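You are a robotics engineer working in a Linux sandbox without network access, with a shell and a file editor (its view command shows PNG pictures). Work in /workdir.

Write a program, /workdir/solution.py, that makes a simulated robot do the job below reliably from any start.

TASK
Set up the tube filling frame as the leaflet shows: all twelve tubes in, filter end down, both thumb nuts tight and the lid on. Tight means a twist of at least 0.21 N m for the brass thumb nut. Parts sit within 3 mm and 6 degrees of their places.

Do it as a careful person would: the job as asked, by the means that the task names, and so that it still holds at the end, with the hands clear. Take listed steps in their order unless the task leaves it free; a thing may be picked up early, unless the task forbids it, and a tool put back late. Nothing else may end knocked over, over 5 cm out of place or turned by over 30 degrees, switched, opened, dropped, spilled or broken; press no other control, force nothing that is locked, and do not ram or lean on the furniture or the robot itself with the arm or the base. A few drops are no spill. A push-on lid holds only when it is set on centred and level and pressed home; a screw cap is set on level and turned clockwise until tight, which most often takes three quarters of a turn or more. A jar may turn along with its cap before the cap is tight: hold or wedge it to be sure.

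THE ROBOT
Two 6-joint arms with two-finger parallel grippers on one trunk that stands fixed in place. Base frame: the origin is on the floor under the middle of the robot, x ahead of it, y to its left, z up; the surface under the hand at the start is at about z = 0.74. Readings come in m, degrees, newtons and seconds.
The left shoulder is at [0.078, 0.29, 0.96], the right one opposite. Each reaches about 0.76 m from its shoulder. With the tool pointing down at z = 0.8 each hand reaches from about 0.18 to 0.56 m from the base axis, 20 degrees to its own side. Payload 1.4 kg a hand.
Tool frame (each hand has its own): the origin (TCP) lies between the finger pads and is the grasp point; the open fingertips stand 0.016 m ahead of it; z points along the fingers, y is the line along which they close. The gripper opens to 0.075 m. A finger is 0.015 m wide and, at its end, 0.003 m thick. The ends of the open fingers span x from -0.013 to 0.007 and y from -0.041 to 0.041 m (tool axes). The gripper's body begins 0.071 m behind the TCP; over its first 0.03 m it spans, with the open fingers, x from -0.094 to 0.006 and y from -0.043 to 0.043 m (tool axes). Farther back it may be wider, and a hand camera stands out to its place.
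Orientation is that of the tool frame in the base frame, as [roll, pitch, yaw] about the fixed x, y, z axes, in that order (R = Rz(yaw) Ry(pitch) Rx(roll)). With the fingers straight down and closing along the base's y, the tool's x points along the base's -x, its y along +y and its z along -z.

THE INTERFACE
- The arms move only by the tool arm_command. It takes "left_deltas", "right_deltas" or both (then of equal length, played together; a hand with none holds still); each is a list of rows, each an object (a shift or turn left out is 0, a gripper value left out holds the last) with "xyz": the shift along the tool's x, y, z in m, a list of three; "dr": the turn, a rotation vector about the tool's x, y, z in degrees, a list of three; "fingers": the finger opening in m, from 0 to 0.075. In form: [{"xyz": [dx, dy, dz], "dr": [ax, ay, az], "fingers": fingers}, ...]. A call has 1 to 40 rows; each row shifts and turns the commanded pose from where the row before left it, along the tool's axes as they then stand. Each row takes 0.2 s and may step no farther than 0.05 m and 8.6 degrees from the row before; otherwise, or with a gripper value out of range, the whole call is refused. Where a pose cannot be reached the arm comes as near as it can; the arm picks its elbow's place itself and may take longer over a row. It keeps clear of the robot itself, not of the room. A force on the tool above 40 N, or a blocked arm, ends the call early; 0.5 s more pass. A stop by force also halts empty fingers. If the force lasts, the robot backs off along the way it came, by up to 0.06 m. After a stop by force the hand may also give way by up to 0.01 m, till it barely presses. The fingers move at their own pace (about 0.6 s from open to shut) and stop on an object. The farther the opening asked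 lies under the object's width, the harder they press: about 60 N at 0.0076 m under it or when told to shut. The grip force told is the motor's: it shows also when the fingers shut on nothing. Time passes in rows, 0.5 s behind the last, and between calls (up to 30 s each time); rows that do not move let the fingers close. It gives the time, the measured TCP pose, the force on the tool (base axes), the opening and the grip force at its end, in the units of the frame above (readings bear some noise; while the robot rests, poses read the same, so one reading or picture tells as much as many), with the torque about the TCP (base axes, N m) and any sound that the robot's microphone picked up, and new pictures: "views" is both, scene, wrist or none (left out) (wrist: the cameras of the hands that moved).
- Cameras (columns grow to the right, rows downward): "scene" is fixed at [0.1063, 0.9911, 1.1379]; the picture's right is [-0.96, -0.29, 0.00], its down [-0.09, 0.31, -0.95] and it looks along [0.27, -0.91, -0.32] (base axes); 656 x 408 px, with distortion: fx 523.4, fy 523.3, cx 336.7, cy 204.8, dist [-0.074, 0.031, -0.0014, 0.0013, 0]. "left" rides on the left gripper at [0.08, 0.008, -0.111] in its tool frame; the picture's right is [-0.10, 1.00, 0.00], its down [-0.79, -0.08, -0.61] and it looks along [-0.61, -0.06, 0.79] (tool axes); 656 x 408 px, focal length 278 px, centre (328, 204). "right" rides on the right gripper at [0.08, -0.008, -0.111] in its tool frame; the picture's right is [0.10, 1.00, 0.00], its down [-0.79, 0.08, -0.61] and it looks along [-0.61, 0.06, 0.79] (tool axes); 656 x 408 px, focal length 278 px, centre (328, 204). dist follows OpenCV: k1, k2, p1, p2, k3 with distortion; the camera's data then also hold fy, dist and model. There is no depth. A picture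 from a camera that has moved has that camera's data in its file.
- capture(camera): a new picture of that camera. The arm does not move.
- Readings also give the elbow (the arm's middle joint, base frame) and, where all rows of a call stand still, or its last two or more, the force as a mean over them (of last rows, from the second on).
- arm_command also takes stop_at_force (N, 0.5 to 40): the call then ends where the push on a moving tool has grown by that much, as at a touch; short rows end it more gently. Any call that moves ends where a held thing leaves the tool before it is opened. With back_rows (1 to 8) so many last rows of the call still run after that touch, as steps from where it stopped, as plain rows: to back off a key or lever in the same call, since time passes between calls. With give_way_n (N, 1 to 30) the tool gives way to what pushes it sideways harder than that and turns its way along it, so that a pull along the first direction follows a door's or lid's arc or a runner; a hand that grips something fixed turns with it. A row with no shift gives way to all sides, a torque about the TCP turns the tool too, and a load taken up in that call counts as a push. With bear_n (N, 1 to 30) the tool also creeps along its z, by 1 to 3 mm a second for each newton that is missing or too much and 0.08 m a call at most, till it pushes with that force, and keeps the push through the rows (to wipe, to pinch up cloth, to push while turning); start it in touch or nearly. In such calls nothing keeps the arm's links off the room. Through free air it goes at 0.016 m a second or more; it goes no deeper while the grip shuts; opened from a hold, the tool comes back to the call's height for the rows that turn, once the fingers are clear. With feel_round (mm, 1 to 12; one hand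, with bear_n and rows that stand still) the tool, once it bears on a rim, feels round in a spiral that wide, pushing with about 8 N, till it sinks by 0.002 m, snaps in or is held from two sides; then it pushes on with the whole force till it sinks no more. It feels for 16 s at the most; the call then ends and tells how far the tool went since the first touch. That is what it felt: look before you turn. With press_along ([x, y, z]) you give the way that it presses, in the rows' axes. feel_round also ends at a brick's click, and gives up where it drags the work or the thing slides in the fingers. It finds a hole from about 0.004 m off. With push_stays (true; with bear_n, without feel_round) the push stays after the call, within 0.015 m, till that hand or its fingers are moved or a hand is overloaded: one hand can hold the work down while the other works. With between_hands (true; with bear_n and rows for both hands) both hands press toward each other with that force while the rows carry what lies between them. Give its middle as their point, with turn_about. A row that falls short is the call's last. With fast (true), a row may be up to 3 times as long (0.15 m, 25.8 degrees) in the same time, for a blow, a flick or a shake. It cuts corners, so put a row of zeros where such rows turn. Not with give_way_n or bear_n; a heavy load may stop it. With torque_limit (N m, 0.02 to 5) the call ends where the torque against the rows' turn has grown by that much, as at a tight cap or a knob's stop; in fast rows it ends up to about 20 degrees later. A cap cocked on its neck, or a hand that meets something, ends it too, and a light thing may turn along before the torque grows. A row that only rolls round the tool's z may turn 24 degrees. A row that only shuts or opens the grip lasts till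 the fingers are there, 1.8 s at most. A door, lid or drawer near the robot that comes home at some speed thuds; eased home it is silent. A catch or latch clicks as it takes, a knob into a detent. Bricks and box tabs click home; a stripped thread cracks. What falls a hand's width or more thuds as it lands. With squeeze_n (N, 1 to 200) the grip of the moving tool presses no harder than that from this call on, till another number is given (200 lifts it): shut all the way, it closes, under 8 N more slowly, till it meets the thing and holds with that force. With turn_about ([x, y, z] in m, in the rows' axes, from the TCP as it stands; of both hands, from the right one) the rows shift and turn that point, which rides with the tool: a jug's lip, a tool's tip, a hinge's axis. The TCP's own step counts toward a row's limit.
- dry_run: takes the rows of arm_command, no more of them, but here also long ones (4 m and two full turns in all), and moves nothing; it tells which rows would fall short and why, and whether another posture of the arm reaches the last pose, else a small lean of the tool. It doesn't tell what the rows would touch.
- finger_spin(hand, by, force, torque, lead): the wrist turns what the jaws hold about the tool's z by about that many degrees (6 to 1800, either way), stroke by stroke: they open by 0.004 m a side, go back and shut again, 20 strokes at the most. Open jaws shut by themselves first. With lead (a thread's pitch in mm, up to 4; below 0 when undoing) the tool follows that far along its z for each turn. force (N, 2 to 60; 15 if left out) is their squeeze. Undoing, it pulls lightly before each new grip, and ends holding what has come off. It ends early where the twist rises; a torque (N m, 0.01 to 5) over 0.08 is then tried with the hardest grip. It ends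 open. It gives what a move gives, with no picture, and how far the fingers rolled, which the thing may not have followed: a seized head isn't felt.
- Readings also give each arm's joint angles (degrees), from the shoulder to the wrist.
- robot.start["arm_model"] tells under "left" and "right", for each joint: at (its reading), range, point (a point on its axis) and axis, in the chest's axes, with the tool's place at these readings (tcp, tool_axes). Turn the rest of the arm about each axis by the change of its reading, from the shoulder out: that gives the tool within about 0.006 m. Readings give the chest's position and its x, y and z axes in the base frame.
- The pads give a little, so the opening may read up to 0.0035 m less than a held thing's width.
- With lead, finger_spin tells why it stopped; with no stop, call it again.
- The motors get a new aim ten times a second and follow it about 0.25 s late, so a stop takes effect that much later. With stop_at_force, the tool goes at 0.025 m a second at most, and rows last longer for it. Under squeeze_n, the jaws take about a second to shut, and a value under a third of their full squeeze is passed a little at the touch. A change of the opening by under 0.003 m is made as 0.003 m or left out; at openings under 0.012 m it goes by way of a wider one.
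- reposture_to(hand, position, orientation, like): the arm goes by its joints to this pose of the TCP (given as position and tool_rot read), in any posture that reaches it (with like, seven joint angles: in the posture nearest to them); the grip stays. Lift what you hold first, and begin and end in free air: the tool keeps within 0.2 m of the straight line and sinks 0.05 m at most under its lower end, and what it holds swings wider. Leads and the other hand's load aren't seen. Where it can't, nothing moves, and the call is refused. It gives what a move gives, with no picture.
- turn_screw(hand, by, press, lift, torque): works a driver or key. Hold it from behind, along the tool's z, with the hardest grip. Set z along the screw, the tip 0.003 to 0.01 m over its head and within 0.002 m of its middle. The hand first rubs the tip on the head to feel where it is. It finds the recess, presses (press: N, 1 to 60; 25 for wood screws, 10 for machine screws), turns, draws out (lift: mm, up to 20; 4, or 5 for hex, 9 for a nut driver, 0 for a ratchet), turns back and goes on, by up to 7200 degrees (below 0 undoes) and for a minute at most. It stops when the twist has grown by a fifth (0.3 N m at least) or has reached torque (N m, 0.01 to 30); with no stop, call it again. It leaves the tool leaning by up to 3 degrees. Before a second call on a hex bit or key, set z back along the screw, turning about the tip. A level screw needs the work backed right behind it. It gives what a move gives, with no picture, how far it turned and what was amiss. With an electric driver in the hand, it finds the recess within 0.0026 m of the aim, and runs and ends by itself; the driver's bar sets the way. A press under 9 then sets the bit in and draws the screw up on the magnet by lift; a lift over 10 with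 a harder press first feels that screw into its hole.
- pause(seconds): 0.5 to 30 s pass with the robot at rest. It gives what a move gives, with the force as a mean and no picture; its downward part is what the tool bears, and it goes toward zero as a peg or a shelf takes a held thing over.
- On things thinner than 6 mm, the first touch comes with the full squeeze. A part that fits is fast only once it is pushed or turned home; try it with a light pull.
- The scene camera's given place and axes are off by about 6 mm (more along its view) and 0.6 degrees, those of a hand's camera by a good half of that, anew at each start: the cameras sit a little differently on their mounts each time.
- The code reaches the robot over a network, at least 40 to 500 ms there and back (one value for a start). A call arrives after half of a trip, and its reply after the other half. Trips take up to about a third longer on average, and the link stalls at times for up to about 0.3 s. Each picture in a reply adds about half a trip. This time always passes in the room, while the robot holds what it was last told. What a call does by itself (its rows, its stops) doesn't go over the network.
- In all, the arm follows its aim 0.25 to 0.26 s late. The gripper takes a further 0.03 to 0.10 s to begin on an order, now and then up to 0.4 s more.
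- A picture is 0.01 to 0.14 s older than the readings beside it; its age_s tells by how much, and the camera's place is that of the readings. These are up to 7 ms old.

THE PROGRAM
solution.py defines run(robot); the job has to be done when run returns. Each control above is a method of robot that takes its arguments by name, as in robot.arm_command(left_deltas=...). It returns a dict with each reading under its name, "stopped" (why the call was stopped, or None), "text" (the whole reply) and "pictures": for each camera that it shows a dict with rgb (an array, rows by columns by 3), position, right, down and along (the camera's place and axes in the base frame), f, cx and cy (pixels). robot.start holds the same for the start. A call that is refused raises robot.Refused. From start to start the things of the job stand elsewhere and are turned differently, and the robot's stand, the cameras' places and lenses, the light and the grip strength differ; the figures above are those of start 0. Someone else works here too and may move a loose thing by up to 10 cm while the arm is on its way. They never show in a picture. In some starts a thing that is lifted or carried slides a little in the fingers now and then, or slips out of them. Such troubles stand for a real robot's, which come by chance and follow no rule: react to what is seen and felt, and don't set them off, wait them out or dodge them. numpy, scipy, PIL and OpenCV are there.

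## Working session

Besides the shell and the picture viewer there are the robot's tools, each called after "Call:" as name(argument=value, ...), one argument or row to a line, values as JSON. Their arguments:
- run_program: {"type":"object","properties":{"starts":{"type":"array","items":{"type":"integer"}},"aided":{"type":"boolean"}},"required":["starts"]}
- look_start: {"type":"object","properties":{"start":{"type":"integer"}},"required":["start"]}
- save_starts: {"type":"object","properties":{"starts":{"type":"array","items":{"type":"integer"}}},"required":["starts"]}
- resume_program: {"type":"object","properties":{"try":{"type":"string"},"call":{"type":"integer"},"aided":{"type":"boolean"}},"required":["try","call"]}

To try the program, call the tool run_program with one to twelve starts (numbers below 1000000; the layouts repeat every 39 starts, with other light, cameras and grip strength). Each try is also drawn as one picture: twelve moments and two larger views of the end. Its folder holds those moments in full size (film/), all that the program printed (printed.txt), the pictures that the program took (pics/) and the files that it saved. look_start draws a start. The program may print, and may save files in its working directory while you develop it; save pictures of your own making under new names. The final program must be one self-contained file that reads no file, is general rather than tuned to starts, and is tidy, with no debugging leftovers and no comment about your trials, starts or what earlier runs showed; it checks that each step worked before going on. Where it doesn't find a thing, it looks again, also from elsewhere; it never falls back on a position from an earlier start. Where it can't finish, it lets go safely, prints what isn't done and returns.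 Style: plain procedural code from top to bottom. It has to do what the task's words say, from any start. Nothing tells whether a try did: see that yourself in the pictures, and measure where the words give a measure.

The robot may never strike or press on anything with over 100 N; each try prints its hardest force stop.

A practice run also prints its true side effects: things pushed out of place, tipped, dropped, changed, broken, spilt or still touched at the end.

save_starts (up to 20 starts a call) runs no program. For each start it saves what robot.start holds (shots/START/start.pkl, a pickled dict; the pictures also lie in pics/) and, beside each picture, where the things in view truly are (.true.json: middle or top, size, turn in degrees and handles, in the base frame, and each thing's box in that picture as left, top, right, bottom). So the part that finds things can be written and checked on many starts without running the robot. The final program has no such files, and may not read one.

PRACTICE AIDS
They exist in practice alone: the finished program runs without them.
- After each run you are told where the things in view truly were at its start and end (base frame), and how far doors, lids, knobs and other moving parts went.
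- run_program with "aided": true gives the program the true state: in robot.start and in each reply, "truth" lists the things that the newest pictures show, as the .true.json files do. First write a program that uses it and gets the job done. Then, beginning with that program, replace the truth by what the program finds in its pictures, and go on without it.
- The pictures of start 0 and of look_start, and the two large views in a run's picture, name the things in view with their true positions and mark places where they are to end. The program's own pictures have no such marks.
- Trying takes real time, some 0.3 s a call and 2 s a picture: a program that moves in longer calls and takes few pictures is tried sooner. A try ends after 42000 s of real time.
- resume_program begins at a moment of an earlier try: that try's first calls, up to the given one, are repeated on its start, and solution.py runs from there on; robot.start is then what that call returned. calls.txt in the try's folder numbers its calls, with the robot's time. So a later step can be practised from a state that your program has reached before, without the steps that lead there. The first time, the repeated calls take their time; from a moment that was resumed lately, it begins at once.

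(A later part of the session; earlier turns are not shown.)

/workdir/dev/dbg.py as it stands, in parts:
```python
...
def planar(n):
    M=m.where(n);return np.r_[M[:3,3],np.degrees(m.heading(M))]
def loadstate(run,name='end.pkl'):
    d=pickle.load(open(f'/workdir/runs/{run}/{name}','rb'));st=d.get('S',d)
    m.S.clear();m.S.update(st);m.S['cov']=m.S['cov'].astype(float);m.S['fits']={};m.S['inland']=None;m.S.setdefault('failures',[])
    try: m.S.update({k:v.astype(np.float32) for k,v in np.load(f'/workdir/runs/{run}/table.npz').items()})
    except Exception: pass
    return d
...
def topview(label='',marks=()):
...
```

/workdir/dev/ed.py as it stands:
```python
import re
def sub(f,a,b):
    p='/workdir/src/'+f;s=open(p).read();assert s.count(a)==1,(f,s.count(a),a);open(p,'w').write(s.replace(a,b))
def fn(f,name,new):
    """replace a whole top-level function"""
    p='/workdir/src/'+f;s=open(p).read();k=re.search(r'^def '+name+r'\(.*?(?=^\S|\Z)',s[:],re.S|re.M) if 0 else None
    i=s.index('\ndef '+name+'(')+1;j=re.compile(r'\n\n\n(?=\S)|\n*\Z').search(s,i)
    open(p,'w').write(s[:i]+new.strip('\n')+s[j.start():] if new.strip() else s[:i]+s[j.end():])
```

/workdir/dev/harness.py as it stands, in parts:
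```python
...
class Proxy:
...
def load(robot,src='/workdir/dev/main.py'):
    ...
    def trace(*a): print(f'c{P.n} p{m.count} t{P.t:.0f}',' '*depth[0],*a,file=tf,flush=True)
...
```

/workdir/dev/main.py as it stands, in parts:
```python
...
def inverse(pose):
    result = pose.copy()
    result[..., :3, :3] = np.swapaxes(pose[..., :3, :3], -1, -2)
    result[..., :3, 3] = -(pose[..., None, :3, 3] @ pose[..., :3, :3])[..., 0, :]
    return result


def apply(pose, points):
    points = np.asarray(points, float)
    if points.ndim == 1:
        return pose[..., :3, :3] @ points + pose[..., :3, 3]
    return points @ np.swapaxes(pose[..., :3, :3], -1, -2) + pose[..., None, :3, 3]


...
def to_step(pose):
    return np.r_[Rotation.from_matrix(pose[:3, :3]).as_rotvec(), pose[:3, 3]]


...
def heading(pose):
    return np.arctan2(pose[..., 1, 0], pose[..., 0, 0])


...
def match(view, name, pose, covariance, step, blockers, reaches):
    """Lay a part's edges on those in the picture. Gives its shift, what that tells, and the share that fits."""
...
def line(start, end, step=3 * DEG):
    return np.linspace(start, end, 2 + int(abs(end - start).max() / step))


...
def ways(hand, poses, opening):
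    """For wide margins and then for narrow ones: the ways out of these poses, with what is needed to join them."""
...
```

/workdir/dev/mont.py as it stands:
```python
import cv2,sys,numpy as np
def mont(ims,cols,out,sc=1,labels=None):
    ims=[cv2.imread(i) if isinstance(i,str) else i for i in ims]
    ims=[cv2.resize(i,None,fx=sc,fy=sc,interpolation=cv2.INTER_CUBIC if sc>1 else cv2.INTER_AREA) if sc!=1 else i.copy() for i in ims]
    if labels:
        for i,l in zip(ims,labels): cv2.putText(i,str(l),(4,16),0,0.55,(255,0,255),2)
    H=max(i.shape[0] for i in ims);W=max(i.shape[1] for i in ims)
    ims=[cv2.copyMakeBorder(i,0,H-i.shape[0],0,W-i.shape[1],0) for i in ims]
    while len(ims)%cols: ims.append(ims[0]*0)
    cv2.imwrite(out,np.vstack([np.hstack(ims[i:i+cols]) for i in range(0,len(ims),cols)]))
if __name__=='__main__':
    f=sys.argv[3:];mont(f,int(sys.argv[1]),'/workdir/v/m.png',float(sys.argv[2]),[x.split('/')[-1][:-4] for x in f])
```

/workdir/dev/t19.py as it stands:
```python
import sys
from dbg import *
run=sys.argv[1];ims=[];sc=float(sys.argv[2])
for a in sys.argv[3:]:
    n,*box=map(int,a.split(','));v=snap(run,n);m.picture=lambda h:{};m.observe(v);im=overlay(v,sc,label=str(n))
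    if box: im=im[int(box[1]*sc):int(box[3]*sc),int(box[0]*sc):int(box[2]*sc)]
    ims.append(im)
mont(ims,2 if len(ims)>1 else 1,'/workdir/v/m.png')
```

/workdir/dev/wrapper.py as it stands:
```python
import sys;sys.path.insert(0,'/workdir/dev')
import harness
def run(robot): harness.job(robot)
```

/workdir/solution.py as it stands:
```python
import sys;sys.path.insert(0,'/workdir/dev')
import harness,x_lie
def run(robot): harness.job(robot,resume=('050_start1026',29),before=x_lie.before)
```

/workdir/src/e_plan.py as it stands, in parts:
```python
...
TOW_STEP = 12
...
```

Call:
resume_program(
  try="050_start1026",
  call=29,
)

```text
start 1026: the program ran to its end; ended at 474 s after 153 calls; force stops 0; side effects: none; picture: runs/054_start1026/film.png
truly, at the start (base frame, m): filling frame base middle [0.568, -0.079, 0.816], turned 3.0 degrees; red rubber pad middle [0.725, 0.27, 0.744], turned -89.0 degrees; white tube block middle [0.6, 0.227, 0.755], turned -101.0 degrees; cork-tipped tube middle [0.497, 0.296, 0.796], turned -98.0 degrees; cork-tipped tube middle [0.492, 0.264, 0.796], turned -98.0 degrees; cork-tipped tube middle [0.488, 0.233, 0.796], turned -98.0 degrees; cork-tipped tube middle [0.483, 0.201, 0.796], turned -98.0 degrees; cork-tipped tube middle [0.479, 0.169, 0.796], turned -98.0 degrees; cork-tipped tube middle [0.474, 0.138, 0.796], turned -98.0 degrees; cork-tipped tube middle [0.461, 0.301, 0.796], turned -98.0 degrees; cork-tipped tube middle [0.457, 0.27, 0.796], turned -98.0 degrees; cork-tipped tube middle [0.452, 0.238, 0.796], turned -98.0 degrees; cork-tipped tube middle [0.448, 0.206, 0.796], turned -98.0 degrees; cork-tipped tube middle [0.443, 0.174, 0.796], turned -98.0 degrees; cork-tipped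 tube middle [0.439, 0.143, 0.796], turned -98.0 degrees; black sleeve middle [0.403, 0.046, 0.775], turned 55.0 degrees
truly, at the end (base frame, m): filling frame base middle [0.568, -0.079, 0.816], turned 3.0 degrees; red rubber pad middle [0.725, 0.27, 0.744], turned -89.0 degrees; white tube block middle [0.6, 0.227, 0.755], turned -101.0 degrees; cork-tipped tube middle [0.497, 0.296, 0.796], turned -98.0 degrees; cork-tipped tube middle [0.492, 0.264, 0.796], turned -98.0 degrees; cork-tipped tube middle [0.488, 0.233, 0.796], turned -98.0 degrees; cork-tipped tube middle [0.483, 0.201, 0.796], turned -98.0 degrees; cork-tipped tube middle [0.479, 0.169, 0.796], turned -98.0 degrees; cork-tipped tube middle [0.474, 0.138, 0.796], turned -98.0 degrees; cork-tipped tube middle [0.461, 0.301, 0.796], turned -98.0 degrees; cork-tipped tube middle [0.457, 0.27, 0.796], turned -98.0 degrees; cork-tipped tube middle [0.452, 0.238, 0.796], turned -98.0 degrees; cork-tipped tube middle [0.448, 0.206, 0.796], turned -98.0 degrees; cork-tipped tube middle [0.443, 0.174, 0.796], turned -98.0 degrees; cork-tipped tube middle [0.439, 0.143, 0.796], turned -98.0 degrees; black sleeve middle [0.463, 0.432, 0.775], turned -43.0 degrees
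0 alarm the sleeve doesn't sit in the hand as it should
0 T 48 open 21.3 [ 0.2 -0.3  0.3  0.6 -0.   3.4] dz -2.9
1 T 40 open 21.3 [-0.2 -0.7  0.1  1.7 -0.1  4. ] dz -3.9
2 alarm the sleeve doesn't sit in the hand as it should
2 T 40 open 21.3 [ 0.  -0.2 -0.1  1.4 -0.   3. ] dz -3.0
3 alarm the sleeve doesn't sit in the hand as it should
3 T 40 open 21.3 [ 0.  -0.4  0.4  1.3  0.   3.9] dz -3.5
4 T 40 open 21.3 [-0.1 -0.9  0.8  2.3  0.1  3.9] dz -4.2
5 alarm the sleeve doesn't sit in the hand as it should
5 T 48 open 21.3 [-0.6 -0.3  0.4  0.8  0.   3. ] dz -2.8
6 alarm the sleeve doesn't sit in the hand as it should
6 T 40 open 21.3 [-0.  -0.3 -0.   2.3  0.   2.6] dz -3.5
7 T 40 open 21.3 [ 0.  -0.2  0.3  3.1 -0.4  4.5] dz -5.2
8 T 48 open 21.0 [-0.3 -1.   0.  -0.7  0.8  3.1] dz -1.9
up False
FAILED end
done to ['survey'] 182 calls 474 s 18 cpu 0 retries 167 MB
```

```bash
cd /workdir/dev; export PYTHONPATH=.:$PYTHONPATH; cp wrapper.py ../solution.py; cat > t95.py <<'EOF'
from dbg import *
import glob,os,sys
R=[]
for f in sorted(glob.glob('../runs/04[5-9]_*/ck')+glob.glob('../runs/050_*/ck')+glob.glob('../runs/05[5-9]_*/ck')+glob.glob('../runs/06*_*/ck')):
    run=f.split('/')[2];c=sorted(int(os.path.basename(x)[:-4]) for x in glob.glob(f+'/*.pkl'))
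    P=[]
    for k in [f'ck/{x}.pkl' for x in c]+['end.pkl']:
        try: d=pickle.load(open(f'../runs/{run}/{k}','rb'))
        except Exception: continue
        S=d.get('S',d)
        if 'rack' in S['pose']: P.append((k,S['pose']['rack']))
    if len(P)<2: continue
    E=np.array([(-100,0,0),(100,0,0.)]);st=[(np.linalg.norm(m.apply(b,E)-m.apply(a,E),axis=1).max(),ka) for (ka,a),(kb,b) in zip(P,P[1:])]
    R.append((round(max(st)[0],1),max(st)[1],run))
R.sort(reverse=True);print(len(R));print(*R[:14],sep='\n')
EOF
python3 t95.py; sed -n 1,60p ../runs/050_start1052/trace.txt | cut -c1-160
```

```text
59
(np.float64(33.5), 'ck/191.pkl', '047_start318')
(np.float64(32.2), 'ck/244.pkl', '045_start256')
(np.float64(23.4), 'ck/17.pkl', '050_start1052')
(np.float64(19.6), 'ck/90.pkl', '049_start350')
(np.float64(17.5), 'ck/551.pkl', '047_start317')
(np.float64(9.2), 'ck/65.pkl', '049_start344')
(np.float64(8.4), 'ck/336.pkl', '048_start329')
(np.float64(6.7), 'ck/17.pkl', '047_start322')
(np.float64(6.6), 'ck/272.pkl', '050_start1016')
(np.float64(5.6), 'ck/258.pkl', '048_start353')
(np.float64(5.3), 'ck/359.pkl', '050_start1049')
(np.float64(5.2), 'ck/269.pkl', '048_start336')
(np.float64(4.9), 'ck/380.pkl', '050_start1051')
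(np.float64(4.9), 'ck/339.pkl', '049_start338')
c17 p16 t61  persist station_base
c17 p16 t61   tow_or_clear base ((112,[-0.3  1. ],#21),(112,[-0.5  0.9],#13),(112,[-0.7  0.7],#17)) (block)
c17 p16 t61    pick left block (<2,0,22>,<2,0,22>)
c18 p17 t83      see l 2 bad:  
c21 p17 t89     grip left block
c22 p17 t91      = None open 56.0 grip 54.3 F [6.0, 1.1, 4.3] T [0.18, 0.29, -0.01]
c24 p18 t94      see l 2 bad:   held block ok [547.2 349.8  97.3]
c24 p18 t94    put_on_table left block {} #550
c25 p19 t103      see l 15 bad:   held block ok [310.4 143.1  89.8]
c27 p19 t108     let_go left block None <308,145,0> #6
c29 p20 t112       see l 15 bad:  
c29 p20 t112   tow_or_clear base ((112,[-0.3  1. ],#21),(112,[-0.5  0.9],#13),(112,[-0.7  0.7],#17)) ()
c29 p20 t112    tow base 112 [-0.3  1. ] #21
c31 p21 t120      see l 3 bad:  
c33 p21 t124     grip left base
c34 p21 t126      = None open 7.8 grip 54.0 F [-2.2, 0.9, 1.6] T [-0.04, -0.16, 0.07]
c34 p21 t126     haul left [-62.1 231.8] True
c37 p21 t131        ! stopped in row 3 (left hand): the force on the tool passed its limit at 40 N 
c37 p21 t131      RAISE stopped in row 3 (left hand): the force on the tool passed its limit a
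c38 p21 t134   PRINT Trying again: stopped in row 3 (left hand): the fo
c38 p21 t134   recover
c40 p21 t137   tow_or_clear base ((112,[-0.3  1. ],#21),(112,[-0.5  0.9],#21),(112,[-0.9  0.5],#9)) ()
c40 p21 t137    tow base 112 [-0.3  1. ] #21
c41 p22 t140      see l 3 bad:  
c45 p22 t147     grip left base
c46 p22 t149      = None open 7.5 grip 53.9 F [-10.4, 5.0, 0.7] T [0.0, -0.35, -0.1]
c46 p22 t149     haul left [-62.1 231.8] True
c61 p22 t174      = None open 7.8 G 53.9 F [-1.7, -1.6, 6.8] T [0.53, -0.5, 0.02]
c63 p23 t179      see l 18 bad:  
c63 p23 t179   tow_or_clear base ((112,[-0.3  1. ],#17),(112,[-0.9  0.5],#15)) ()
c63 p23 t179    tow base 112 [-0.3  1. ] #17
c64 p24 t182      see l 21 bad:  
c70 p24 t190     grip left base
c71 p24 t192      = None open 7.8 grip 54.5 F [3.7, 0.3, 3.7] T [0.03, 0.23, 0.04]
c71 p24 t192     haul left [-49.7 185.5] True
c84 p24 t214      = None open 7.8 G 53.8 F [-7.7, -5.3, 5.5] T [0.49, -0.72, 0.09]
c86 p25 t218     detect ({}) block [307.6 145.3] 130 ()
c86 p25 t218      = 0
c86 p25 t218      see l 6 bad: block nut1 rack t1 t10 t11 t12 t2 t3 t4 t5 t6 t7 t8 t9 
c86 p25 t218   locate block
c86 p25 t218    confirm block
c87 p26 t223      see r 19 bad:  
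c87 p26 t223   tow_or_clear base ((112,[-0.7  0.7],#15)) ()
c87 p26 t223    tow base 112 [-0.7  0.7] #15
c88 p27 t227      see l 14 bad: t1 
c92 p27 t234     grip left base
c93 p27 t236      = None open 7.8 grip 54.0 F [2.1, 0.9, 2.5] T [-0.03, 0.18, 0.0]
c93 p27 t236     haul left [-118.8  118.8] True
c105 p27 t256      = None open 7.8 G 54.1 F [-4.3, -5.8, 9.0] T [0.67, -0.33, 0.11]
c107 p28 t260      see l 13 bad: rack t10 t11 t12 t4 t7 t8 t9 
c107 p28 t260  persist advance pad
c107 p28 t260   tow_or_clear pad ((112,[-1.  0.],#15)) ()
c107 p28 t260    tow pad 112 [-1.  0.] #15
c109 p29 t268      see l 2 bad:  
c114 p29 t276     haul left [-171.    0.] False
c124 p29 t292      = None open 0.0 G 41.5 F [-0.1, 1.2, 4.6] T [-0.02, 0.03, -0.1]
c126 p30 t296      see l 4 bad: rack 
c126 p30 t296   pick left pad (<59,-0,18>,<59,-0,18>)
c128 p31 t302     see l 2 bad:  
c131 p31 t307    grip left pad
```

```bash
cd /workdir/dev; export PYTHONPATH=.:$PYTHONPATH; cat > /tmp/c.py <<'EOF'
from dbg import *
run='050_start1052';ims=[]
for n in (21,23,24,25,26,27,28,29,31,33):
    d=loadstate(run,f'snap/{n:03d}.pkl');print(n,planar('rack'),planar('base'),planar('block'))
    if n in(21,24,27,29): ims.append(topview(n))
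mont(ims,2,'/workdir/v/m.png')
EOF
python3 /tmp/c.py; cp ../v/m.png ../v/m2.png; python3 t19.py 050_start1052 1 23 25 26 27 28 30
```

```text
21 [415.42 121.61  -0.12  95.24] [571.41 -79.66   0.45  72.67] [307.91 144.64  -0.08 -90.09]
23 [415.44 121.59  -0.13  95.23] [543.41 146.95   0.    94.47] [307.92 144.62  -0.1  -90.09]
24 [410.33 123.2   -0.12  92.66] [516.48 139.88   0.21  78.27] [307.98 144.91  -0.11 -90.07]
25 [409.94 123.69  -0.16  92.69] [496.58 317.7    0.    94.15] [307.59 145.28  -0.12 -90.  ]
26 [409.96 123.69  -0.17  92.69] [479.68 309.35   0.04  83.67] [307.63 145.28  -0.14 -90.  ]
27 [393.14 126.02  -0.33  95.76] [479.79 310.01   0.42  83.72] [307.56 145.52  -0.27 -89.97]
28 [393.46 125.78  -0.38  95.8 ] [413.03 427.81   0.   109.25] [307.75 145.29  -0.28 -90.01]
29 [393.44 125.75  -0.38  95.81] [404.53 419.     0.14 101.64] [307.77 145.29  -0.3  -90.02]
31 [393.42 125.74  -0.37  95.81] [404.51 419.     0.14 101.64] [307.76 145.28  -0.3  -90.02]
33 [393.32 125.76  -0.41  95.82] [404.2  419.45   0.28 101.79] [307.63 145.27  -0.33 -90.  ]
```

View /workdir/v/m2.png

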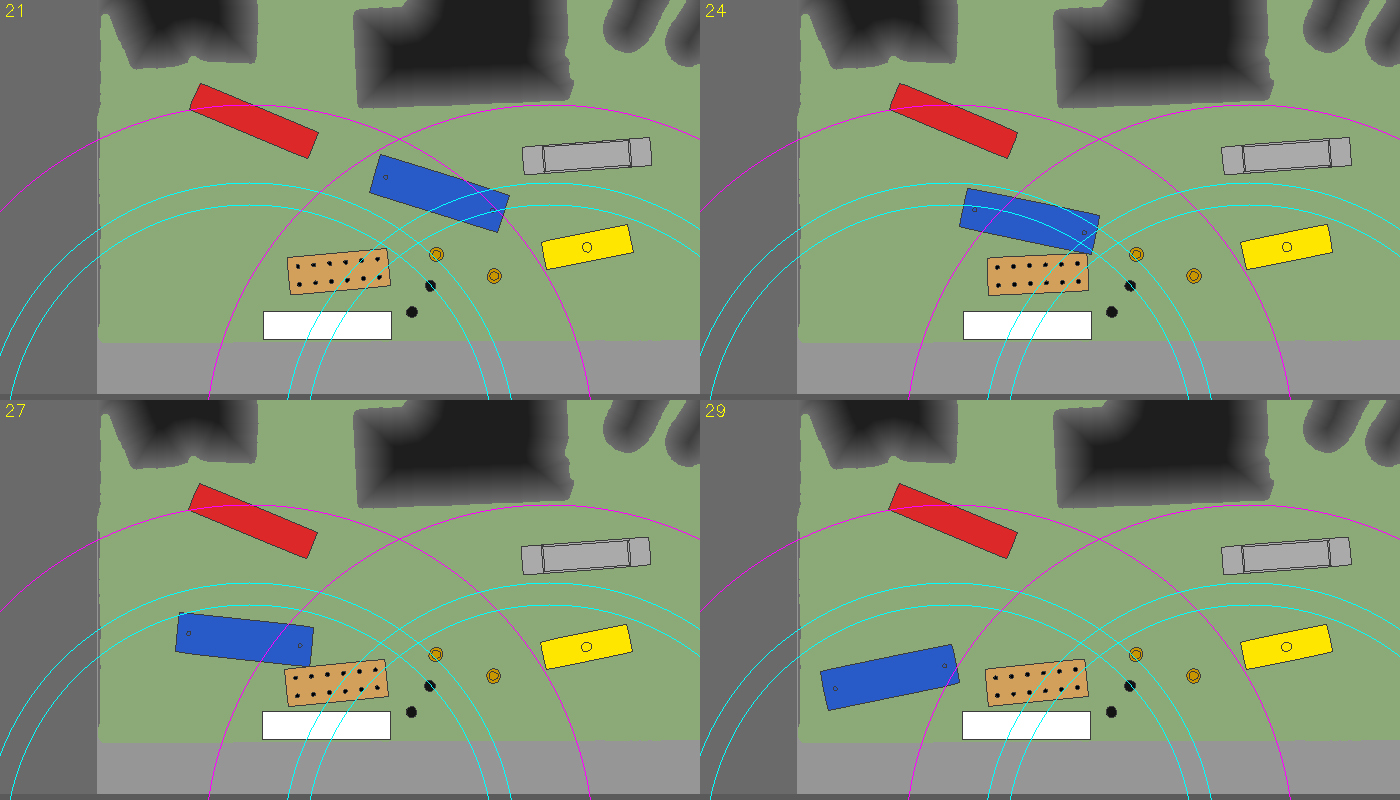

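View /workdir/v/m.png

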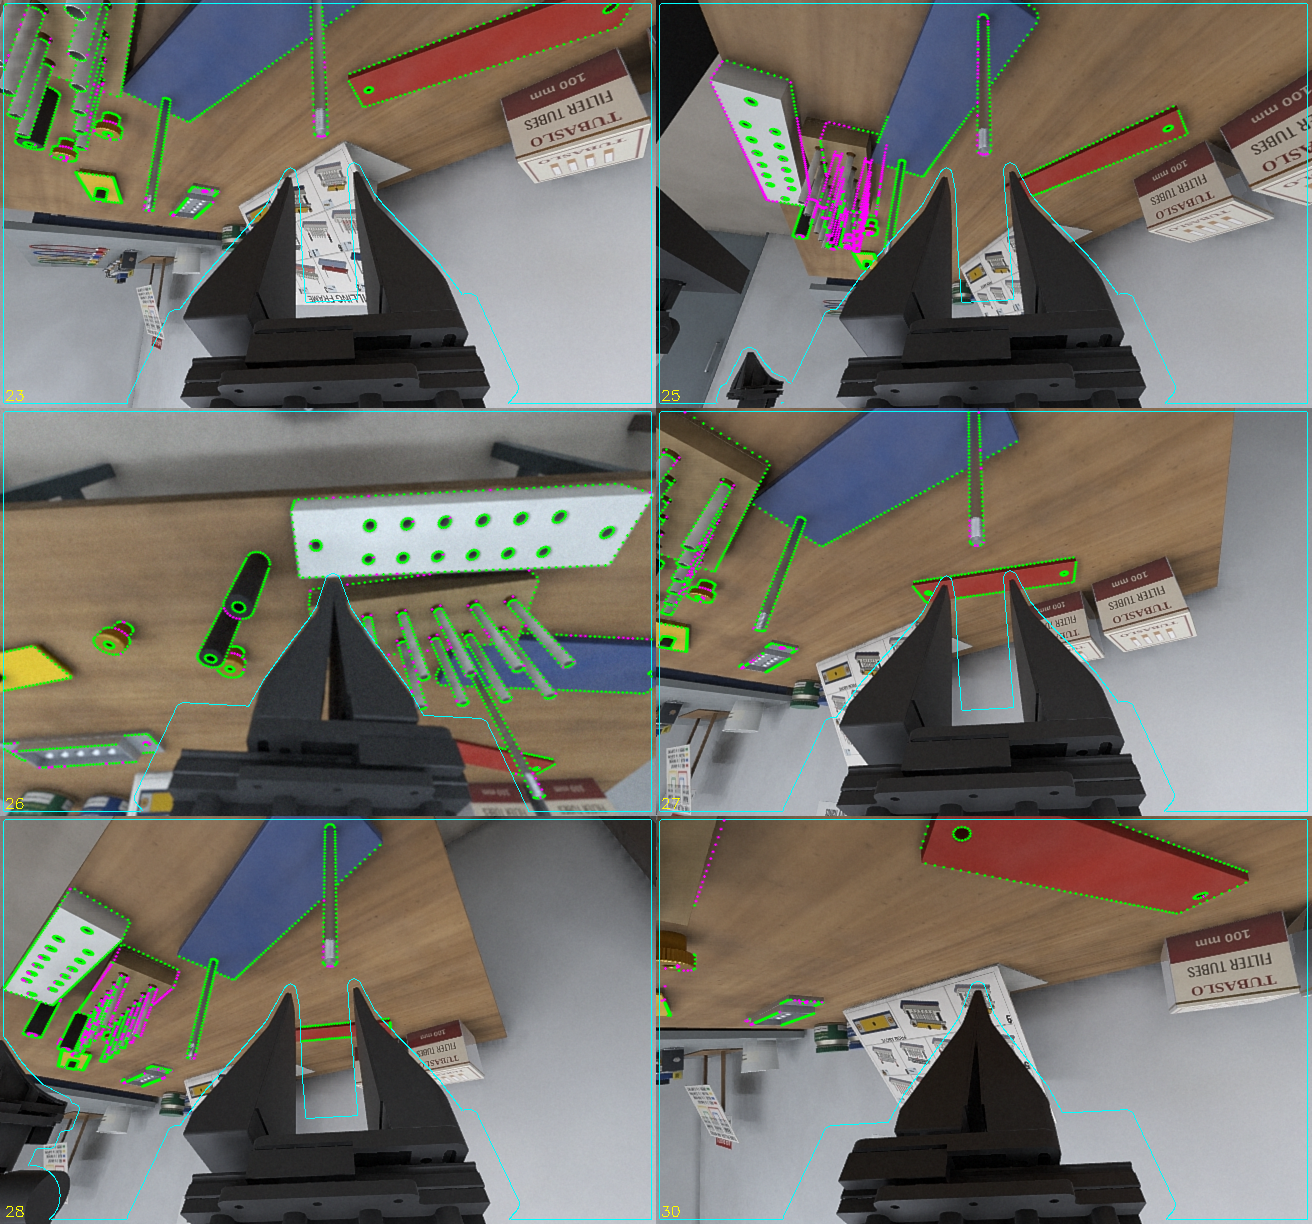

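```bash
cd /workdir/dev; export PYTHONPATH=.:$PYTHONPATH; sed -n 234,417p ../src/e_plan.py; cat > t103.py <<'EOF'
from dbg import *
import glob,re,os
R=[]
def st(run,n):
    return pickle.load(open(f'../runs/{run}/snap/{n:03d}.pkl','rb'))['S']
for f in sorted(glob.glob('../runs/04[05-9]_*/trace.txt')+glob.glob('../runs/05[05-9]_*/trace.txt')+glob.glob('../runs/06*/trace.txt')):
    run=f.split('/')[2];L=open(f).read().split('\n');name=None
    for i,l in enumerate(L):
        k=re.match(r'c\d+ p(\d+) t\d+ +tow (\w+) (-?\d+)',l)
        if k: name,post=k[2],int(k[3])
        k=re.match(r'c\d+ p(\d+) t\d+ +haul (\w+)',l)
        if k and name and '= None' in L[i+1]:
            n=int(k[1])
            try: a,b,c=[st(run,x)['pose'][name] for x in (n,n+1,n+2)]
            except Exception as e: continue
            w=lambda x:(np.degrees(x)+180)%360-180
            d=(m.apply(c,(post,0,0))-m.apply(a,(post,0,0)))[:2];ax=a[:2,0]*np.sign(post)
            R.append((name,run,n,k[2],np.hypot(*d),w(np.arctan2(*d[::-1])-np.arctan2(*ax[::-1])),w(m.heading(b)-m.heading(a)),w(m.heading(c)-m.heading(a))))
pickle.dump(R,open('/tmp/tows.pkl','wb'))
B=[r for r in R if r[0]=='base'];print(len(B),len(R))
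for r in sorted(B,key=lambda r:-abs(r[6]-r[7]))[:45]: print(r[1],r[2],r[3][0],'len %.0f off %.0f pred %.0f got %.0f'%r[4:])
EOF
python3 t103.py
```

```text
# the height of a post's top, or of the mouth of a post hole
TOW_HEIGHT = {"base": POST_TOP, "pad": 8, "block": 30, "tray": 9}
TOW_STEP = 12


def station_costs(poses):
    """How well the frame could be put together with the base at these poses."""
    def least(hand, x, z, tools, costs):
        return (pose_costs(hand, (poses @ shift(x, 0, z))[:, None] @ np.array(tools)) + costs).min(1)

    def either(name, *arguments):
        return np.min([least(hand, *arguments) + 3 * (hand != nearer_hand(name)) for hand in SIDE], 0)

    tilts, height = np.repeat([0, 10, 20, 27], 2), POST_TOP + 32
    along = [pointing(0, 0, 0, yaw, tilt) for yaw, tilt in zip([0, 180] * 4, tilts)]
    slants = np.repeat([8, 24, 42], 12)
    round_about = [pointing(0, 0, 0, yaw, tilt) for yaw, tilt in zip(np.tile(YAWS[::2], 3), slants)]
    costs = 2 * either("pad", 0, height, along, np.minimum(tilts, 8) / 8 + tilts / 40)
    costs += either("tray", 0, height, along, tilts / 40)
    for x in POSTS:
        costs += np.min([least(hand, x, height + 10, round_about, (slants / 30) ** 2) for hand in SIDE], 0)
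        reach = np.min([length((poses @ shift(x) - SHOULDER[hand])[:, :2, 3]) for hand in SIDE], 0)
        costs += (np.maximum(reach - 490, 0) / 45) ** 2
        costs += least(nearer_hand("rack"), 0.7 * x, 160, round_about, abs(slants - 26) / 15)
    inland = S["inland"][cells(apply(poses, outline_points("base")))].min(1)
    gaps = distance_from(part_heights(["rack"]) > 0)[cells(apply(poses, outline_points("base")))].min(1)
    return costs + 3 * ramp(inland, 20, -25) ** 2 + 4 * ramp(gaps, 70, 10) ** 2


def tow_poses(name):
    """Tool poses for towing, about the point towed, and their costs."""
    if name == "base":
        rows = [(-54 / np.cos(tilt * DEG), yaw, tilt) for yaw in YAWS for tilt in (12, 24, 35, 45, 55)]
        return np.array([pointing(0, 0, *row) for row in rows]), abs(np.array(rows)[:, 2] - 30) / 30
    slants = list(itertools.product((24, 34, 45), (0, 25, 45))) + [(34, 53), (24, 59)]
    rows = [(yaw, tilt, lean) for yaw in YAWS for tilt, size in slants for lean in {size, -size}]
    costs = abs(np.array(rows)[:, 1] - 36) / 30 + abs(np.array(rows)[:, 2]) / 20
    return np.array([pointing(0, 0, 0, *row) for row in rows]) @ shift(-7, 0, -16), costs


def tow_hold(name, start, end, maps):
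    """The best way to hold a part while a point of it is towed: cost, hand, and the tool's pose at the start."""
    poses, costs = tow_poses(name)
    points = np.linspace(start, end, 2 + int(length(end - start) / 45))
    costs = costs + 1.2 * (1 + poses[:, :2, 2] @ unit(end - start) / length(poses[:, :2, 2]))
    tools, plans = shift(*points.T, TOW_HEIGHT[name])[:, None] @ poses, [(np.inf, None, None)]
    for hand in SIDE:
        rough = costs + pose_costs(hand, tools).max(0)
        chosen = np.argsort(rough)[:min(40, (rough < IMPOSSIBLE).sum())]
        if len(chosen):
            fine = costs[chosen] + pose_costs(hand, tools[:, chosen], OPENING["base"] * (name == "base"), maps).max(0)
            plans.append((fine.min(), hand, tools[0, chosen[fine.argmin()]]))
    return min(plans, key=lambda plan: plan[0])


def tow_step(name, states, posts, ways):
    """Where parts (x, y, yaw) get to as the point at a post is towed a step. The base rides on its far end."""
    axes = np.c_[np.cos(states[:, 2]), np.sin(states[:, 2])]
    trail = 215 if name == "base" else 155
    yaws = states[:, 2] + np.sign(posts) * (axes[:, 0] * ways[:, 1] - axes[:, 1] * ways[:, 0]) * TOW_STEP / trail
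    points = states[:, :2] + posts[:, None] * axes + TOW_STEP * ways
    return np.c_[points - posts[:, None] * np.c_[np.cos(yaws), np.sin(yaws)], yaws]


def tow_plan(name, goal_costs, proven):
    """Up to four tows that bring a part to a good pose, and the loose parts that are in their way.

    A tow is its post, its way, and the part's states along it. A plan counts once its last pose is proven.
    """
    maps = obstacles()
    loose = [other for other in children(None) if other not in (name, "rack", "base")
             and min(costs.min() for costs in pick_costs(other, maps).values()) < IMPOSSIBLE]
    room = distance_from((part_heights(standing(loose + family(name))) > 0) | (S["ground"] > 0))
    owners = sum((distance_from(part_heights([other]) > 0) < (38 if name == "base" else 20)) << i
                 for i, other in enumerate(loose)) + np.zeros(GRID_SHAPE, int)
    tolls = np.array([sum(1.5 + (other in LONG_PARTS) for i, other in enumerate(loose) if hit >> i & 1)
                      for hit in range(1 << len(loose))])
    outline, pose, reach = outline_points(name), where(name), 715 if name == "base" else 750
    needed = min(18, room[cells(apply(pose, outline))].min() - 1)
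    beam = [(0.0, np.r_[pose[:2, 3], heading(pose)], 0, [])]
    plans = [(goal_costs(pose[None])[0], 0, [])]
    for _ in range(4):
        origins, posts, angles = (each.ravel() for each in np.meshgrid(range(len(beam)), POSTS, YAWS * DEG))
        ways, hits = np.c_[np.cos(angles), np.sin(angles)], np.array([each[2] for each in beam])[origins]
        paths, alive, ends = [np.array([each[1] for each in beam])[origins]], np.ones(len(origins), bool), []
        reached, least_inland = np.ones((2, len(origins)), bool), -np.inf
        for step in range(22):
            poses = flat(*paths[-1].T)
            points, index = (poses @ shift(posts))[:, :2, 3], cells(apply(poses, outline))
            for i, hand in enumerate(SIDE):
                away = points - SHOULDER[hand][:2, 3]
                reached[i] &= (length(away) < reach) & (length(away) > 240) & ((unit(away) * ways).sum(1) < 0.4)
            pulled = ((points - poses[:, :2, 3]) * ways).sum(1) > -45
            inland = S["inland"][index].min(1)
            alive &= reached.any(0) & pulled & (room[index].min(1) > needed) & (inland > least_inland)
            least_inland = np.maximum(least_inland, np.minimum(-12, inland - 3))
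            hits = hits | np.bitwise_or.reduce(owners[index], 1) * (step > 1)
            ends += [(i, step, hits[i]) for i in np.flatnonzero(alive) if step > 1 and step % 2 == 0]
            paths.append(tow_step(name, paths[-1], posts, ways))
        if not ends:
            break
        paths, (tows, steps, hits) = np.array(paths), np.array(ends).T
        states = paths[steps, tows]
        spent = np.array([each[0] for each in beam])[origins[tows]] + 1 + steps * TOW_STEP / 300
        order = np.argsort(spent + tolls[hits])
        order = order[np.unique((states[order] / (14, 14, 0.13)).round(), axis=0, return_index=True)[1]]
        totals = spent[order] + tolls[hits[order]] + in_batches(goal_costs, flat(*states[order].T))
        ranked = [(total, i, beam[origins[k]][3] + [(posts[k], ways[k], paths[:steps[i] + 1, k])])
                  for total, i, k in sorted(zip(totals, order, tows[order]))]
        plans += [(total, hits[i], moves) for total, i, moves in ranked[:300]]
        varied = np.unique([(states[i] / (45, 45, 0.35)).round() for _, i, _ in ranked], axis=0, return_index=True)[1]
        beam = [(spent[i], states[i], hits[i], moves) for _, i, moves in (ranked[k] for k in sorted(varied)[:45])]
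    return first_sound_plan(name, sorted(plans, key=lambda plan: plan[0]), loose, proven)


def tow_ends(post, path):
    return (flat(*path[[0, -1]].T) @ shift(post))[:, :2, 3]


def tow_cost(name, post, path, maps):
    """The cost of a tow, made in halves where no hold serves for all of it, and the states of its first stretch."""
    cost, half = tow_hold(name, *tow_ends(post, path), maps)[0], len(path) // 2
    if cost < IMPOSSIBLE or half < 3:
        return cost / 2 if cost < IMPOSSIBLE else np.inf, path
    cost, stretch = tow_cost(name, post, path[:half + 1], maps)
    return cost if cost == np.inf else cost + 2 + tow_cost(name, post, path[half:], maps)[0], stretch


def first_sound_plan(name, plans, loose, proven):
    """Of plans in the order of their cost, the best whose tows a hand can make."""
    spaces, holds, found = {}, {}, (np.inf, [], [])
    for cost, hit, moves in plans[:400]:
        if cost + 1 > found[0]:
            break
        blockers = [other for i, other in enumerate(loose) if hit >> i & 1]
        if hit not in spaces:
            spaces[hit] = obstacles(family(name) + blockers)
        for post, _, path in moves:
            key = (hit, post, path.tobytes())
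            if cost < found[0]:
                holds[key] = holds.get(key) or tow_cost(name, post, path, spaces[hit])[0]
                cost += holds[key]
        if cost < found[0]:
            cost += proven(flat(*moves[-1][2][-1]) if moves else where(name), spaces[hit])
        if cost < found[0]:
            found = (cost, moves, blockers)
    return found[1:]


def fetch_plan(name):
    """Tows that bring a flat part to where a hand can take it."""
    (taking, _, own), onward = GRASPS[kind(name)], onward_costs(name)
    later = {hand: np.minimum(costs, own + 3 + min(each.min() for each in onward.values()))
             for hand, costs in onward.items()}

    def costs(poses, maps=None):
        return np.min([(table_costs(hand, name, poses, taking, maps).min(-1) + later[hand]).min(-1)
                       for hand in SIDE], 0)

    def proven(pose, maps):
        cost = costs(pose, maps)
        return cost - costs(pose) if cost < IMPOSSIBLE else np.inf

    return tow_plan(name, costs, proven)


def swept(name, moves, margin):
    """The part of the table that a part covers along its tows, with a margin."""
    area = np.zeros(GRID_SHAPE, bool)
    for _, _, path in moves:
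        area[cells(apply(flat(*path.T), outline_points(name)))] = True
    return distance_from(area) < margin


def reach_to(name):
    return length((where(name) - SHOULDER[nearer_hand(name)])[:2, 3])


def lane_to(name):
    """The part of the table that a hand needs to reach for a far part, and the loose parts on it, nearest first."""
    points, area = apply(where(name), outline_points(name)), np.zeros(GRID_SHAPE, bool)
    area[cells(np.linspace(points, points + 160 * unit(SHOULDER[nearer_hand(name)][:3, 3] - points), 12))] = True
    gaps = distance_from(area)
    loose = [other for other in children(None) if other not in (name, "rack", "base")]
140 256
050_start1052 22 l len 228 off 33 pred 22 got 6
050_start1052 24 l len 178 off 27 pred 16 got 5
049_start350 21 l len 232 off 33 pred 22 got 12
049_start350 25 l len 223 off 49 pred 31 got 22
045_start256 31 r len 231 off 94 pred 56 got 47
048_start330 27 l len 234 off -99 pred -57 got -49
050_start1052 27 l len 154 off 52 pred 26 got 18
050_start1036 25 r len 185 off 96 pred 47 got 40
048_start334 25 r len 187 off 95 pred 47 got 40
047_start345 21 l len 234 off 87 pred 53 got 46
049_start350 23 l len 109 off 21 pred 8 got 2
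050_start1047 21 l len 236 off 87 pred 53 got 46
049_start338 21 r len 179 off 70 pred 39 got 33
049_start344 21 r len 212 off -76 pred -44 got -38
048_start333 21 r len 186 off 69 pred 37 got 31
045_start237 25 r len 187 off -87 pred -45 got -39
045_start248 21 r len 140 off -61 pred -28 got -21
049_start355 21 l len 229 off 72 pred 45 got 39
050_start1049 17 l len 141 off 91 pred 36 got 30
047_start320 17 r len 110 off 25 pred 10 got 4
045_start244 21 r len 165 off -94 pred -42 got -36
040_start213 27 l len 132 off -36 pred -17 got -11
040_start204 23 r len 142 off -78 pred -33 got -28
048_start336 25 l len 234 off -111 pred -60 got -55
050_start1051 21 r len 114 off -37 pred -16 got -10
049_start337 31 r len 213 off 72 pred 42 got 37
050_start1039 32 r len 235 off 73 pred 45 got 40
048_start329 17 l len 163 off 96 pred 42 got 37
047_start322 21 r len 165 off -94 pred -42 got -37
049_start357 23 r len 163 off 90 pred 41 got 36
049_start349 21 r len 115 off -38 pred -16 got -10
047_start326 21 r len 138 off -62 pred -28 got -23
049_start343 21 r len 141 off 91 pred 36 got 31
040_start203 17 r len 116 off 25 pred 11 got 6
049_start365 21 r len 136 off -62 pred -28 got -23
047_start345 23 l len 136 off 103 pred 37 got 33
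047_start318 24 l len 114 off 53 pred 21 got 16
048_start339 24 r len 114 off 54 pred 22 got 17
050_start1047 23 l len 138 off 102 pred 37 got 33
049_start343 23 r len 64 off 77 pred 18 got 13
049_start349 23 r len 161 off 111 pred 44 got 39
050_start1051 23 r len 160 off 111 pred 44 got 39
040_start212 17 l len 165 off 96 pred 42 got 38
050_start1044 25 l len 187 off -113 pred -49 got -45
050_start1034 31 l len 174 off 111 pred 47 got 42
```

```bash
cd /workdir/dev; cat > t104.py <<'EOF'
import pickle,numpy as np
from scipy.optimize import least_squares
R=pickle.load(open('/tmp/tows.pkl','rb'))
def model(p,ln,off):
    th=np.zeros(len(ln))
    for k in range(40):
        s=np.sin(np.radians(off)-th);th+=np.sign(s)*np.maximum(abs(s)-p[1],0)*ln/40/p[0]
    return np.degrees(th)
for name in('base','pad','block','tray'):
    B=[r for r in R if r[0]==name]
    if len(B)<4: continue
    ln,off,pred,got=np.array([r[4:] for r in B]).T
    f=least_squares(lambda p:model(p,ln,off)-got,[200,.1],loss='soft_l1',f_scale=2,x_scale=[100,.1]);e=model(f.x,ln,off)-got
    print(name,len(B),f.x,'old rms %.1f max %.1f new rms %.1f max %.1f'%(np.std(pred-got),abs(pred-got).max(),np.std(e),abs(e).max()))
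    for i in np.argsort(-abs(e))[:8]: print('   ',B[i][1],B[i][2],'len %.0f off %.0f pred %.0f got %.0f'%B[i][4:],'new %.0f'%(got[i]+e[i]))
    if name=='base':
        for i in np.argsort(abs(off))[:25]: print('  s ',B[i][1],B[i][2],'len %.0f off %.0f pred %.0f got %.1f'%B[i][4:],'new %.1f'%(got[i]+e[i]))
EOF
python3 t104.py
```

```text
base 140 [167.31174712   0.27816359] old rms 3.9 max 16.2 new rms 1.6 max 6.4
    050_start1052 22 len 228 off 33 pred 22 got 6 new 12
    048_start328 17 len 88 off 14 pred 4 got 6 new 0
    045_start250 17 len 86 off 13 pred 4 got 6 new 0
    050_start1043 24 len 161 off -6 pred -4 got -5 new 0
    050_start1034 35 len 88 off 11 pred 6 got 4 new 0
    047_start321 25 len 163 off -89 pred -41 got -40 new -36
    049_start343 25 len 129 off 107 pred 38 got 35 new 31
    050_start1050 25 len 25 off 86 pred 6 got 9 new 6
  s  040_start200 20 len 66 off 2 pred 1 got -0.5 new 0.0
  s  047_start317 20 len 66 off 2 pred 1 got -0.2 new 0.0
  s  045_start241 17 len 88 off 2 pred 1 got -0.0 new 0.0
  s  045_start268 19 len 134 off 3 pred 3 got -0.3 new 0.0
  s  047_start323 23 len 91 off -4 pred -1 got -1.2 new 0.0
  s  050_start1043 24 len 161 off -6 pred -4 got -4.8 new 0.0
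  s  040_start206 23 len 90 off -7 pred -1 got -2.0 new 0.0
  s  049_start346 20 len 135 off 8 pred 4 got 2.3 new 0.0
  s  050_start1034 35 len 88 off 11 pred 6 got 3.8 new 0.0
  s  049_start342 21 len 18 off 11 pred 1 got 0.5 new 0.0
  s  045_start250 17 len 86 off 13 pred 4 got 5.5 new 0.0
  s  048_start334 27 len 23 off 13 pred 1 got 1.4 new 0.0
  s  048_start328 17 len 88 off 14 pred 4 got 5.8 new 0.0
  s  050_start1050 28 len 20 off -20 pred -2 got -1.0 new -0.4
  s  049_start350 23 len 109 off 21 pred 8 got 1.5 new 2.3
  s  050_start1034 29 len 90 off 25 pred 8 got 4.7 new 3.4
  s  047_start320 17 len 110 off 25 pred 10 got 4.2 new 4.1
  s  040_start203 17 len 116 off 25 pred 11 got 6.3 new 4.4
  s  049_start355 29 len 19 off 25 pred 2 got 1.3 new 0.9
  s  048_start330 29 len 66 off 25 pred 7 got 5.0 new 2.9
  s  040_start204 21 len 21 off -27 pred -2 got -1.8 new -1.2
  s  050_start1052 24 len 178 off 27 pred 16 got 5.4 new 7.0
  s  048_start353 22 len 88 off -29 pred -10 got -6.9 new -4.8
  s  050_start1036 27 len 20 off 32 pred 3 got 2.0 new 1.6
  s  049_start350 21 len 232 off 33 pred 22 got 11.9 new 12.1
pad 75 [1.87938009e+02 8.61042042e-02] old rms 36.5 max 199.8 new rms 36.2 max 194.8
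    040_start196 19 len 260 off 169 pred 20 got -179 new 16
    047_start313 19 len 305 off 175 pred 20 got -180 new 0
    047_start315 27 len 278 off 180 pred -38 got -179 new 0
    045_start237 27 len 114 off -71 pred -35 got -35 new -26
    049_start355 35 len 235 off 71 pred 55 got 36 new 44
    049_start350 27 len 141 off -52 pred -31 got -31 new -24
    050_start1036 37 len 142 off 77 pred 42 got 40 new 33
    049_start344 25 len 205 off -79 pred -56 got -38 new -44
tray 39 [ 1.65964905e+02 -7.64289129e-02] old rms 2.0 max 5.2 new rms 2.0 max 5.1
    050_start1051 226 len 234 off 80 pred 61 got 66 new 61
    049_start357 207 len 235 off 105 pred 75 got 78 new 74
    045_start256 248 len 176 off -56 pred -35 got -35 new -38
    045_start761 21 len 118 off -100 pred -43 got -39 new -42
    040_start208 172 len 233 off 14 pred 12 got 11 new 14
    047_start318 229 len 211 off 90 pred 63 got 60 new 63
    045_start800 21 len 71 off -99 pred -26 got -23 new -26
    045_start248 194 len 97 off -39 pred -18 got -16 new -19
```

```bash
cd /workdir/dev; export PYTHONPATH=.:$PYTHONPATH; cat > /tmp/e6.py <<'EOF'
from ed import *
sub('e_plan.py','''    """Where parts (x, y, yaw) get to as the point at a post is towed a step. The base rides on its far end."""
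    axes = np.c_[np.cos(states[:, 2]), np.sin(states[:, 2])]
    trail = 215 if name == "base" else 155
    yaws = states[:, 2] + np.sign(posts) * (axes[:, 0] * ways[:, 1] - axes[:, 1] * ways[:, 0]) * TOW_STEP / trail
''','''    """Where parts (x, y, yaw) get to as the point at a post is towed a step.

    They swing in behind that point. The grip on its post keeps the base from coming quite into line.
    """
    axes = np.c_[np.cos(states[:, 2]), np.sin(states[:, 2])]
    trail, stuck = (172, 0.25) if name == "base" else (155, 0)
    across = np.sign(posts) * (axes[:, 0] * ways[:, 1] - axes[:, 1] * ways[:, 0])
    yaws = states[:, 2] + (across - across.clip(-stuck, stuck)) * TOW_STEP / trail
''')
EOF
python3 /tmp/e6.py; python3 -c "import build"
(python3 stress.py 0-39 > st_a.txt 2>&1 &) ; cat > /tmp/d.py <<'EOF'
from dbg import *
import glob,re,os
for run in('047_start318','045_start256','047_start317','049_start344','048_start329'):
    prev=None;L=open(f'../runs/{run}/trace.txt').read().split('\n')
    for f in sorted(glob.glob(f'../runs/{run}/snap/*.pkl'))[16:]:
        S=pickle.load(open(f,'rb'))['S'];n=int(f[-7:-4])
        if 'rack' not in S['pose']: continue
        P=S['pose']['rack']
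        if prev is not None and np.linalg.norm(m.apply(P,(100,0,0))-m.apply(prev,(100,0,0)))+np.linalg.norm(m.apply(P,(-100,0,0))-m.apply(prev,(-100,0,0)))>9:
            print(run,n-1,m.to_step(m.inverse(prev)@P)[2:5]*(57.3,1,1),'tubes in rack',sum(p=='rack' for p in S['parent'].values()))
            i=[i for i,l in enumerate(L) if f' p{n-1} ' in l][0];print('\n'.join('     '+l[:130] for l in L[i-5:i+1]))
        prev=P
EOF
python3 /tmp/d.py
```

```text
047_start318 43 [-0.07 31.65  0.45] tubes in rack 12
     c134 p42 t365    detect ({}) rack [360.8 221.2] 130 ()
     c134 p42 t365     = 0.74
     c134 p42 t365     see l 15 bad: rack 
     c136 p42 t371    grip left block
     c137 p42 t374     = None open 55.9 grip 55.3 F [-6.4, -0.8, 1.7] T [-0.16, -0.2, 0.04]
     c139 p43 t378    detect ({}) rack [361.  221.4] 130 ()
047_start318 77 [ -0.03 -31.85   0.53] tubes in rack 10
     c219 p75 t576      see l 13 bad: t11 t12 
     c220 p76 t580      see l 4 bad: rack t2 
     c220 p76 t580     detect (,) rack [364.2 191.2] 170 ()
     c220 p76 t580      = 0.81
     c220 p76 t580     confirm rack
     c222 p77 t589      detect ({}) rack [364.5 191.1] 130 ()
045_start256 72 [ -0.01 -32.13   0.09] tubes in rack 12
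     c241 p70 t609     err block [ -0.6  -0.  -12.5] side 0.7 top -12.2 F [ 6.5  0.9 -2.5]
     c242 p70 t615    let_go left block base <430,-53,24> #6
     c244 p71 t618      see l 7 bad:  
     c244 p71 t618  persist advance tube 9
     c244 p71 t618   pick left tube 9 (<-0,-3,89>,<-0,-3,89>)
     c246 p72 t626    detect ({}) rack [455.7 250.5] 130 ()
047_start317 221 [ 1.81 -4.   -2.85] tubes in rack 0
     c560 p217 t1247    thread right nut 2 <112,0,141>
     c563 p218 t1249      see r 4 bad:   held nut 2 ok [529.1 152.6 150.3]
     c563 p218 t1249     watch_over right nut 2 <112,0,141>
     c564 p219 t1249       see l 18 bad: nut1  held nut 2 ok [528.  151.4 151. ]
     c568 p220 t1255      see r 4 bad:   held nut 2 ok [531.6 153.  154.9]
     c572 p221 t1260     detect ({}) base [447.7  78.6] 130 ()
049_start344 27 [ 0.98 -5.27 -4.37] tubes in rack 12
     c67 p25 t200      see l 1 bad:  
     c72 p25 t209     haul left [-211.5  -56.7] False
     c84 p25 t231      = None open 0.0 G 45.6 F [0.4, 2.2, -0.6] T [-0.01, -0.04, -0.03]
     c86 p26 t236      see l 4 bad:  
     c86 p26 t236   pick left pad (<-60,0,19>,<-60,0,19>)
     c88 p27 t241     see l 9 bad:  
049_start344 51 [-1.46  5.02  1.35] tubes in rack 11
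     c147 p49 t355     err block [ 0.2 -0.1 -9.9] side 0.3 top -8.9 F [ 3.5  1.5 -2.5]
     c148 p49 t360    let_go left block base <373,-49,24> #6
     c150 p50 t364      see l 7 bad:  
     c150 p50 t364  persist advance tube 12
     c150 p50 t364   pick left tube 12 (<0,2,89>,<0,2,89>)
     c152 p51 t370     see l 16 bad:  
048_start329 126 [-1.65 -0.51 -4.74] tubes in rack 5
     c333 p124 t710     err tube [ -0.2  -0.1 -13.1] side 0.2 top -13.1 F [ 8.5 -0.3 -0.8]
     c334 p124 t712    let_go left tube 9 block <400,-90,24> #6
     c336 p125 t716      see l 13 bad:  
     c336 p125 t716  persist advance tube 4
     c336 p125 t716   pick left tube 4 (<0,2,89>,<0,2,89>)
     c338 p126 t722     see l 11 bad:  
```

```bash
cd /workdir/dev; export PYTHONPATH=.:$PYTHONPATH; timeout 560 python3 stress.py 39-60 > st_b.txt 2>&1; cat st_a.txt st_b.txt | grep -c . ; grep -h "FAIL\|RETRY" st_a.txt st_b.txt | cut -c1-330
```

```text
43
```

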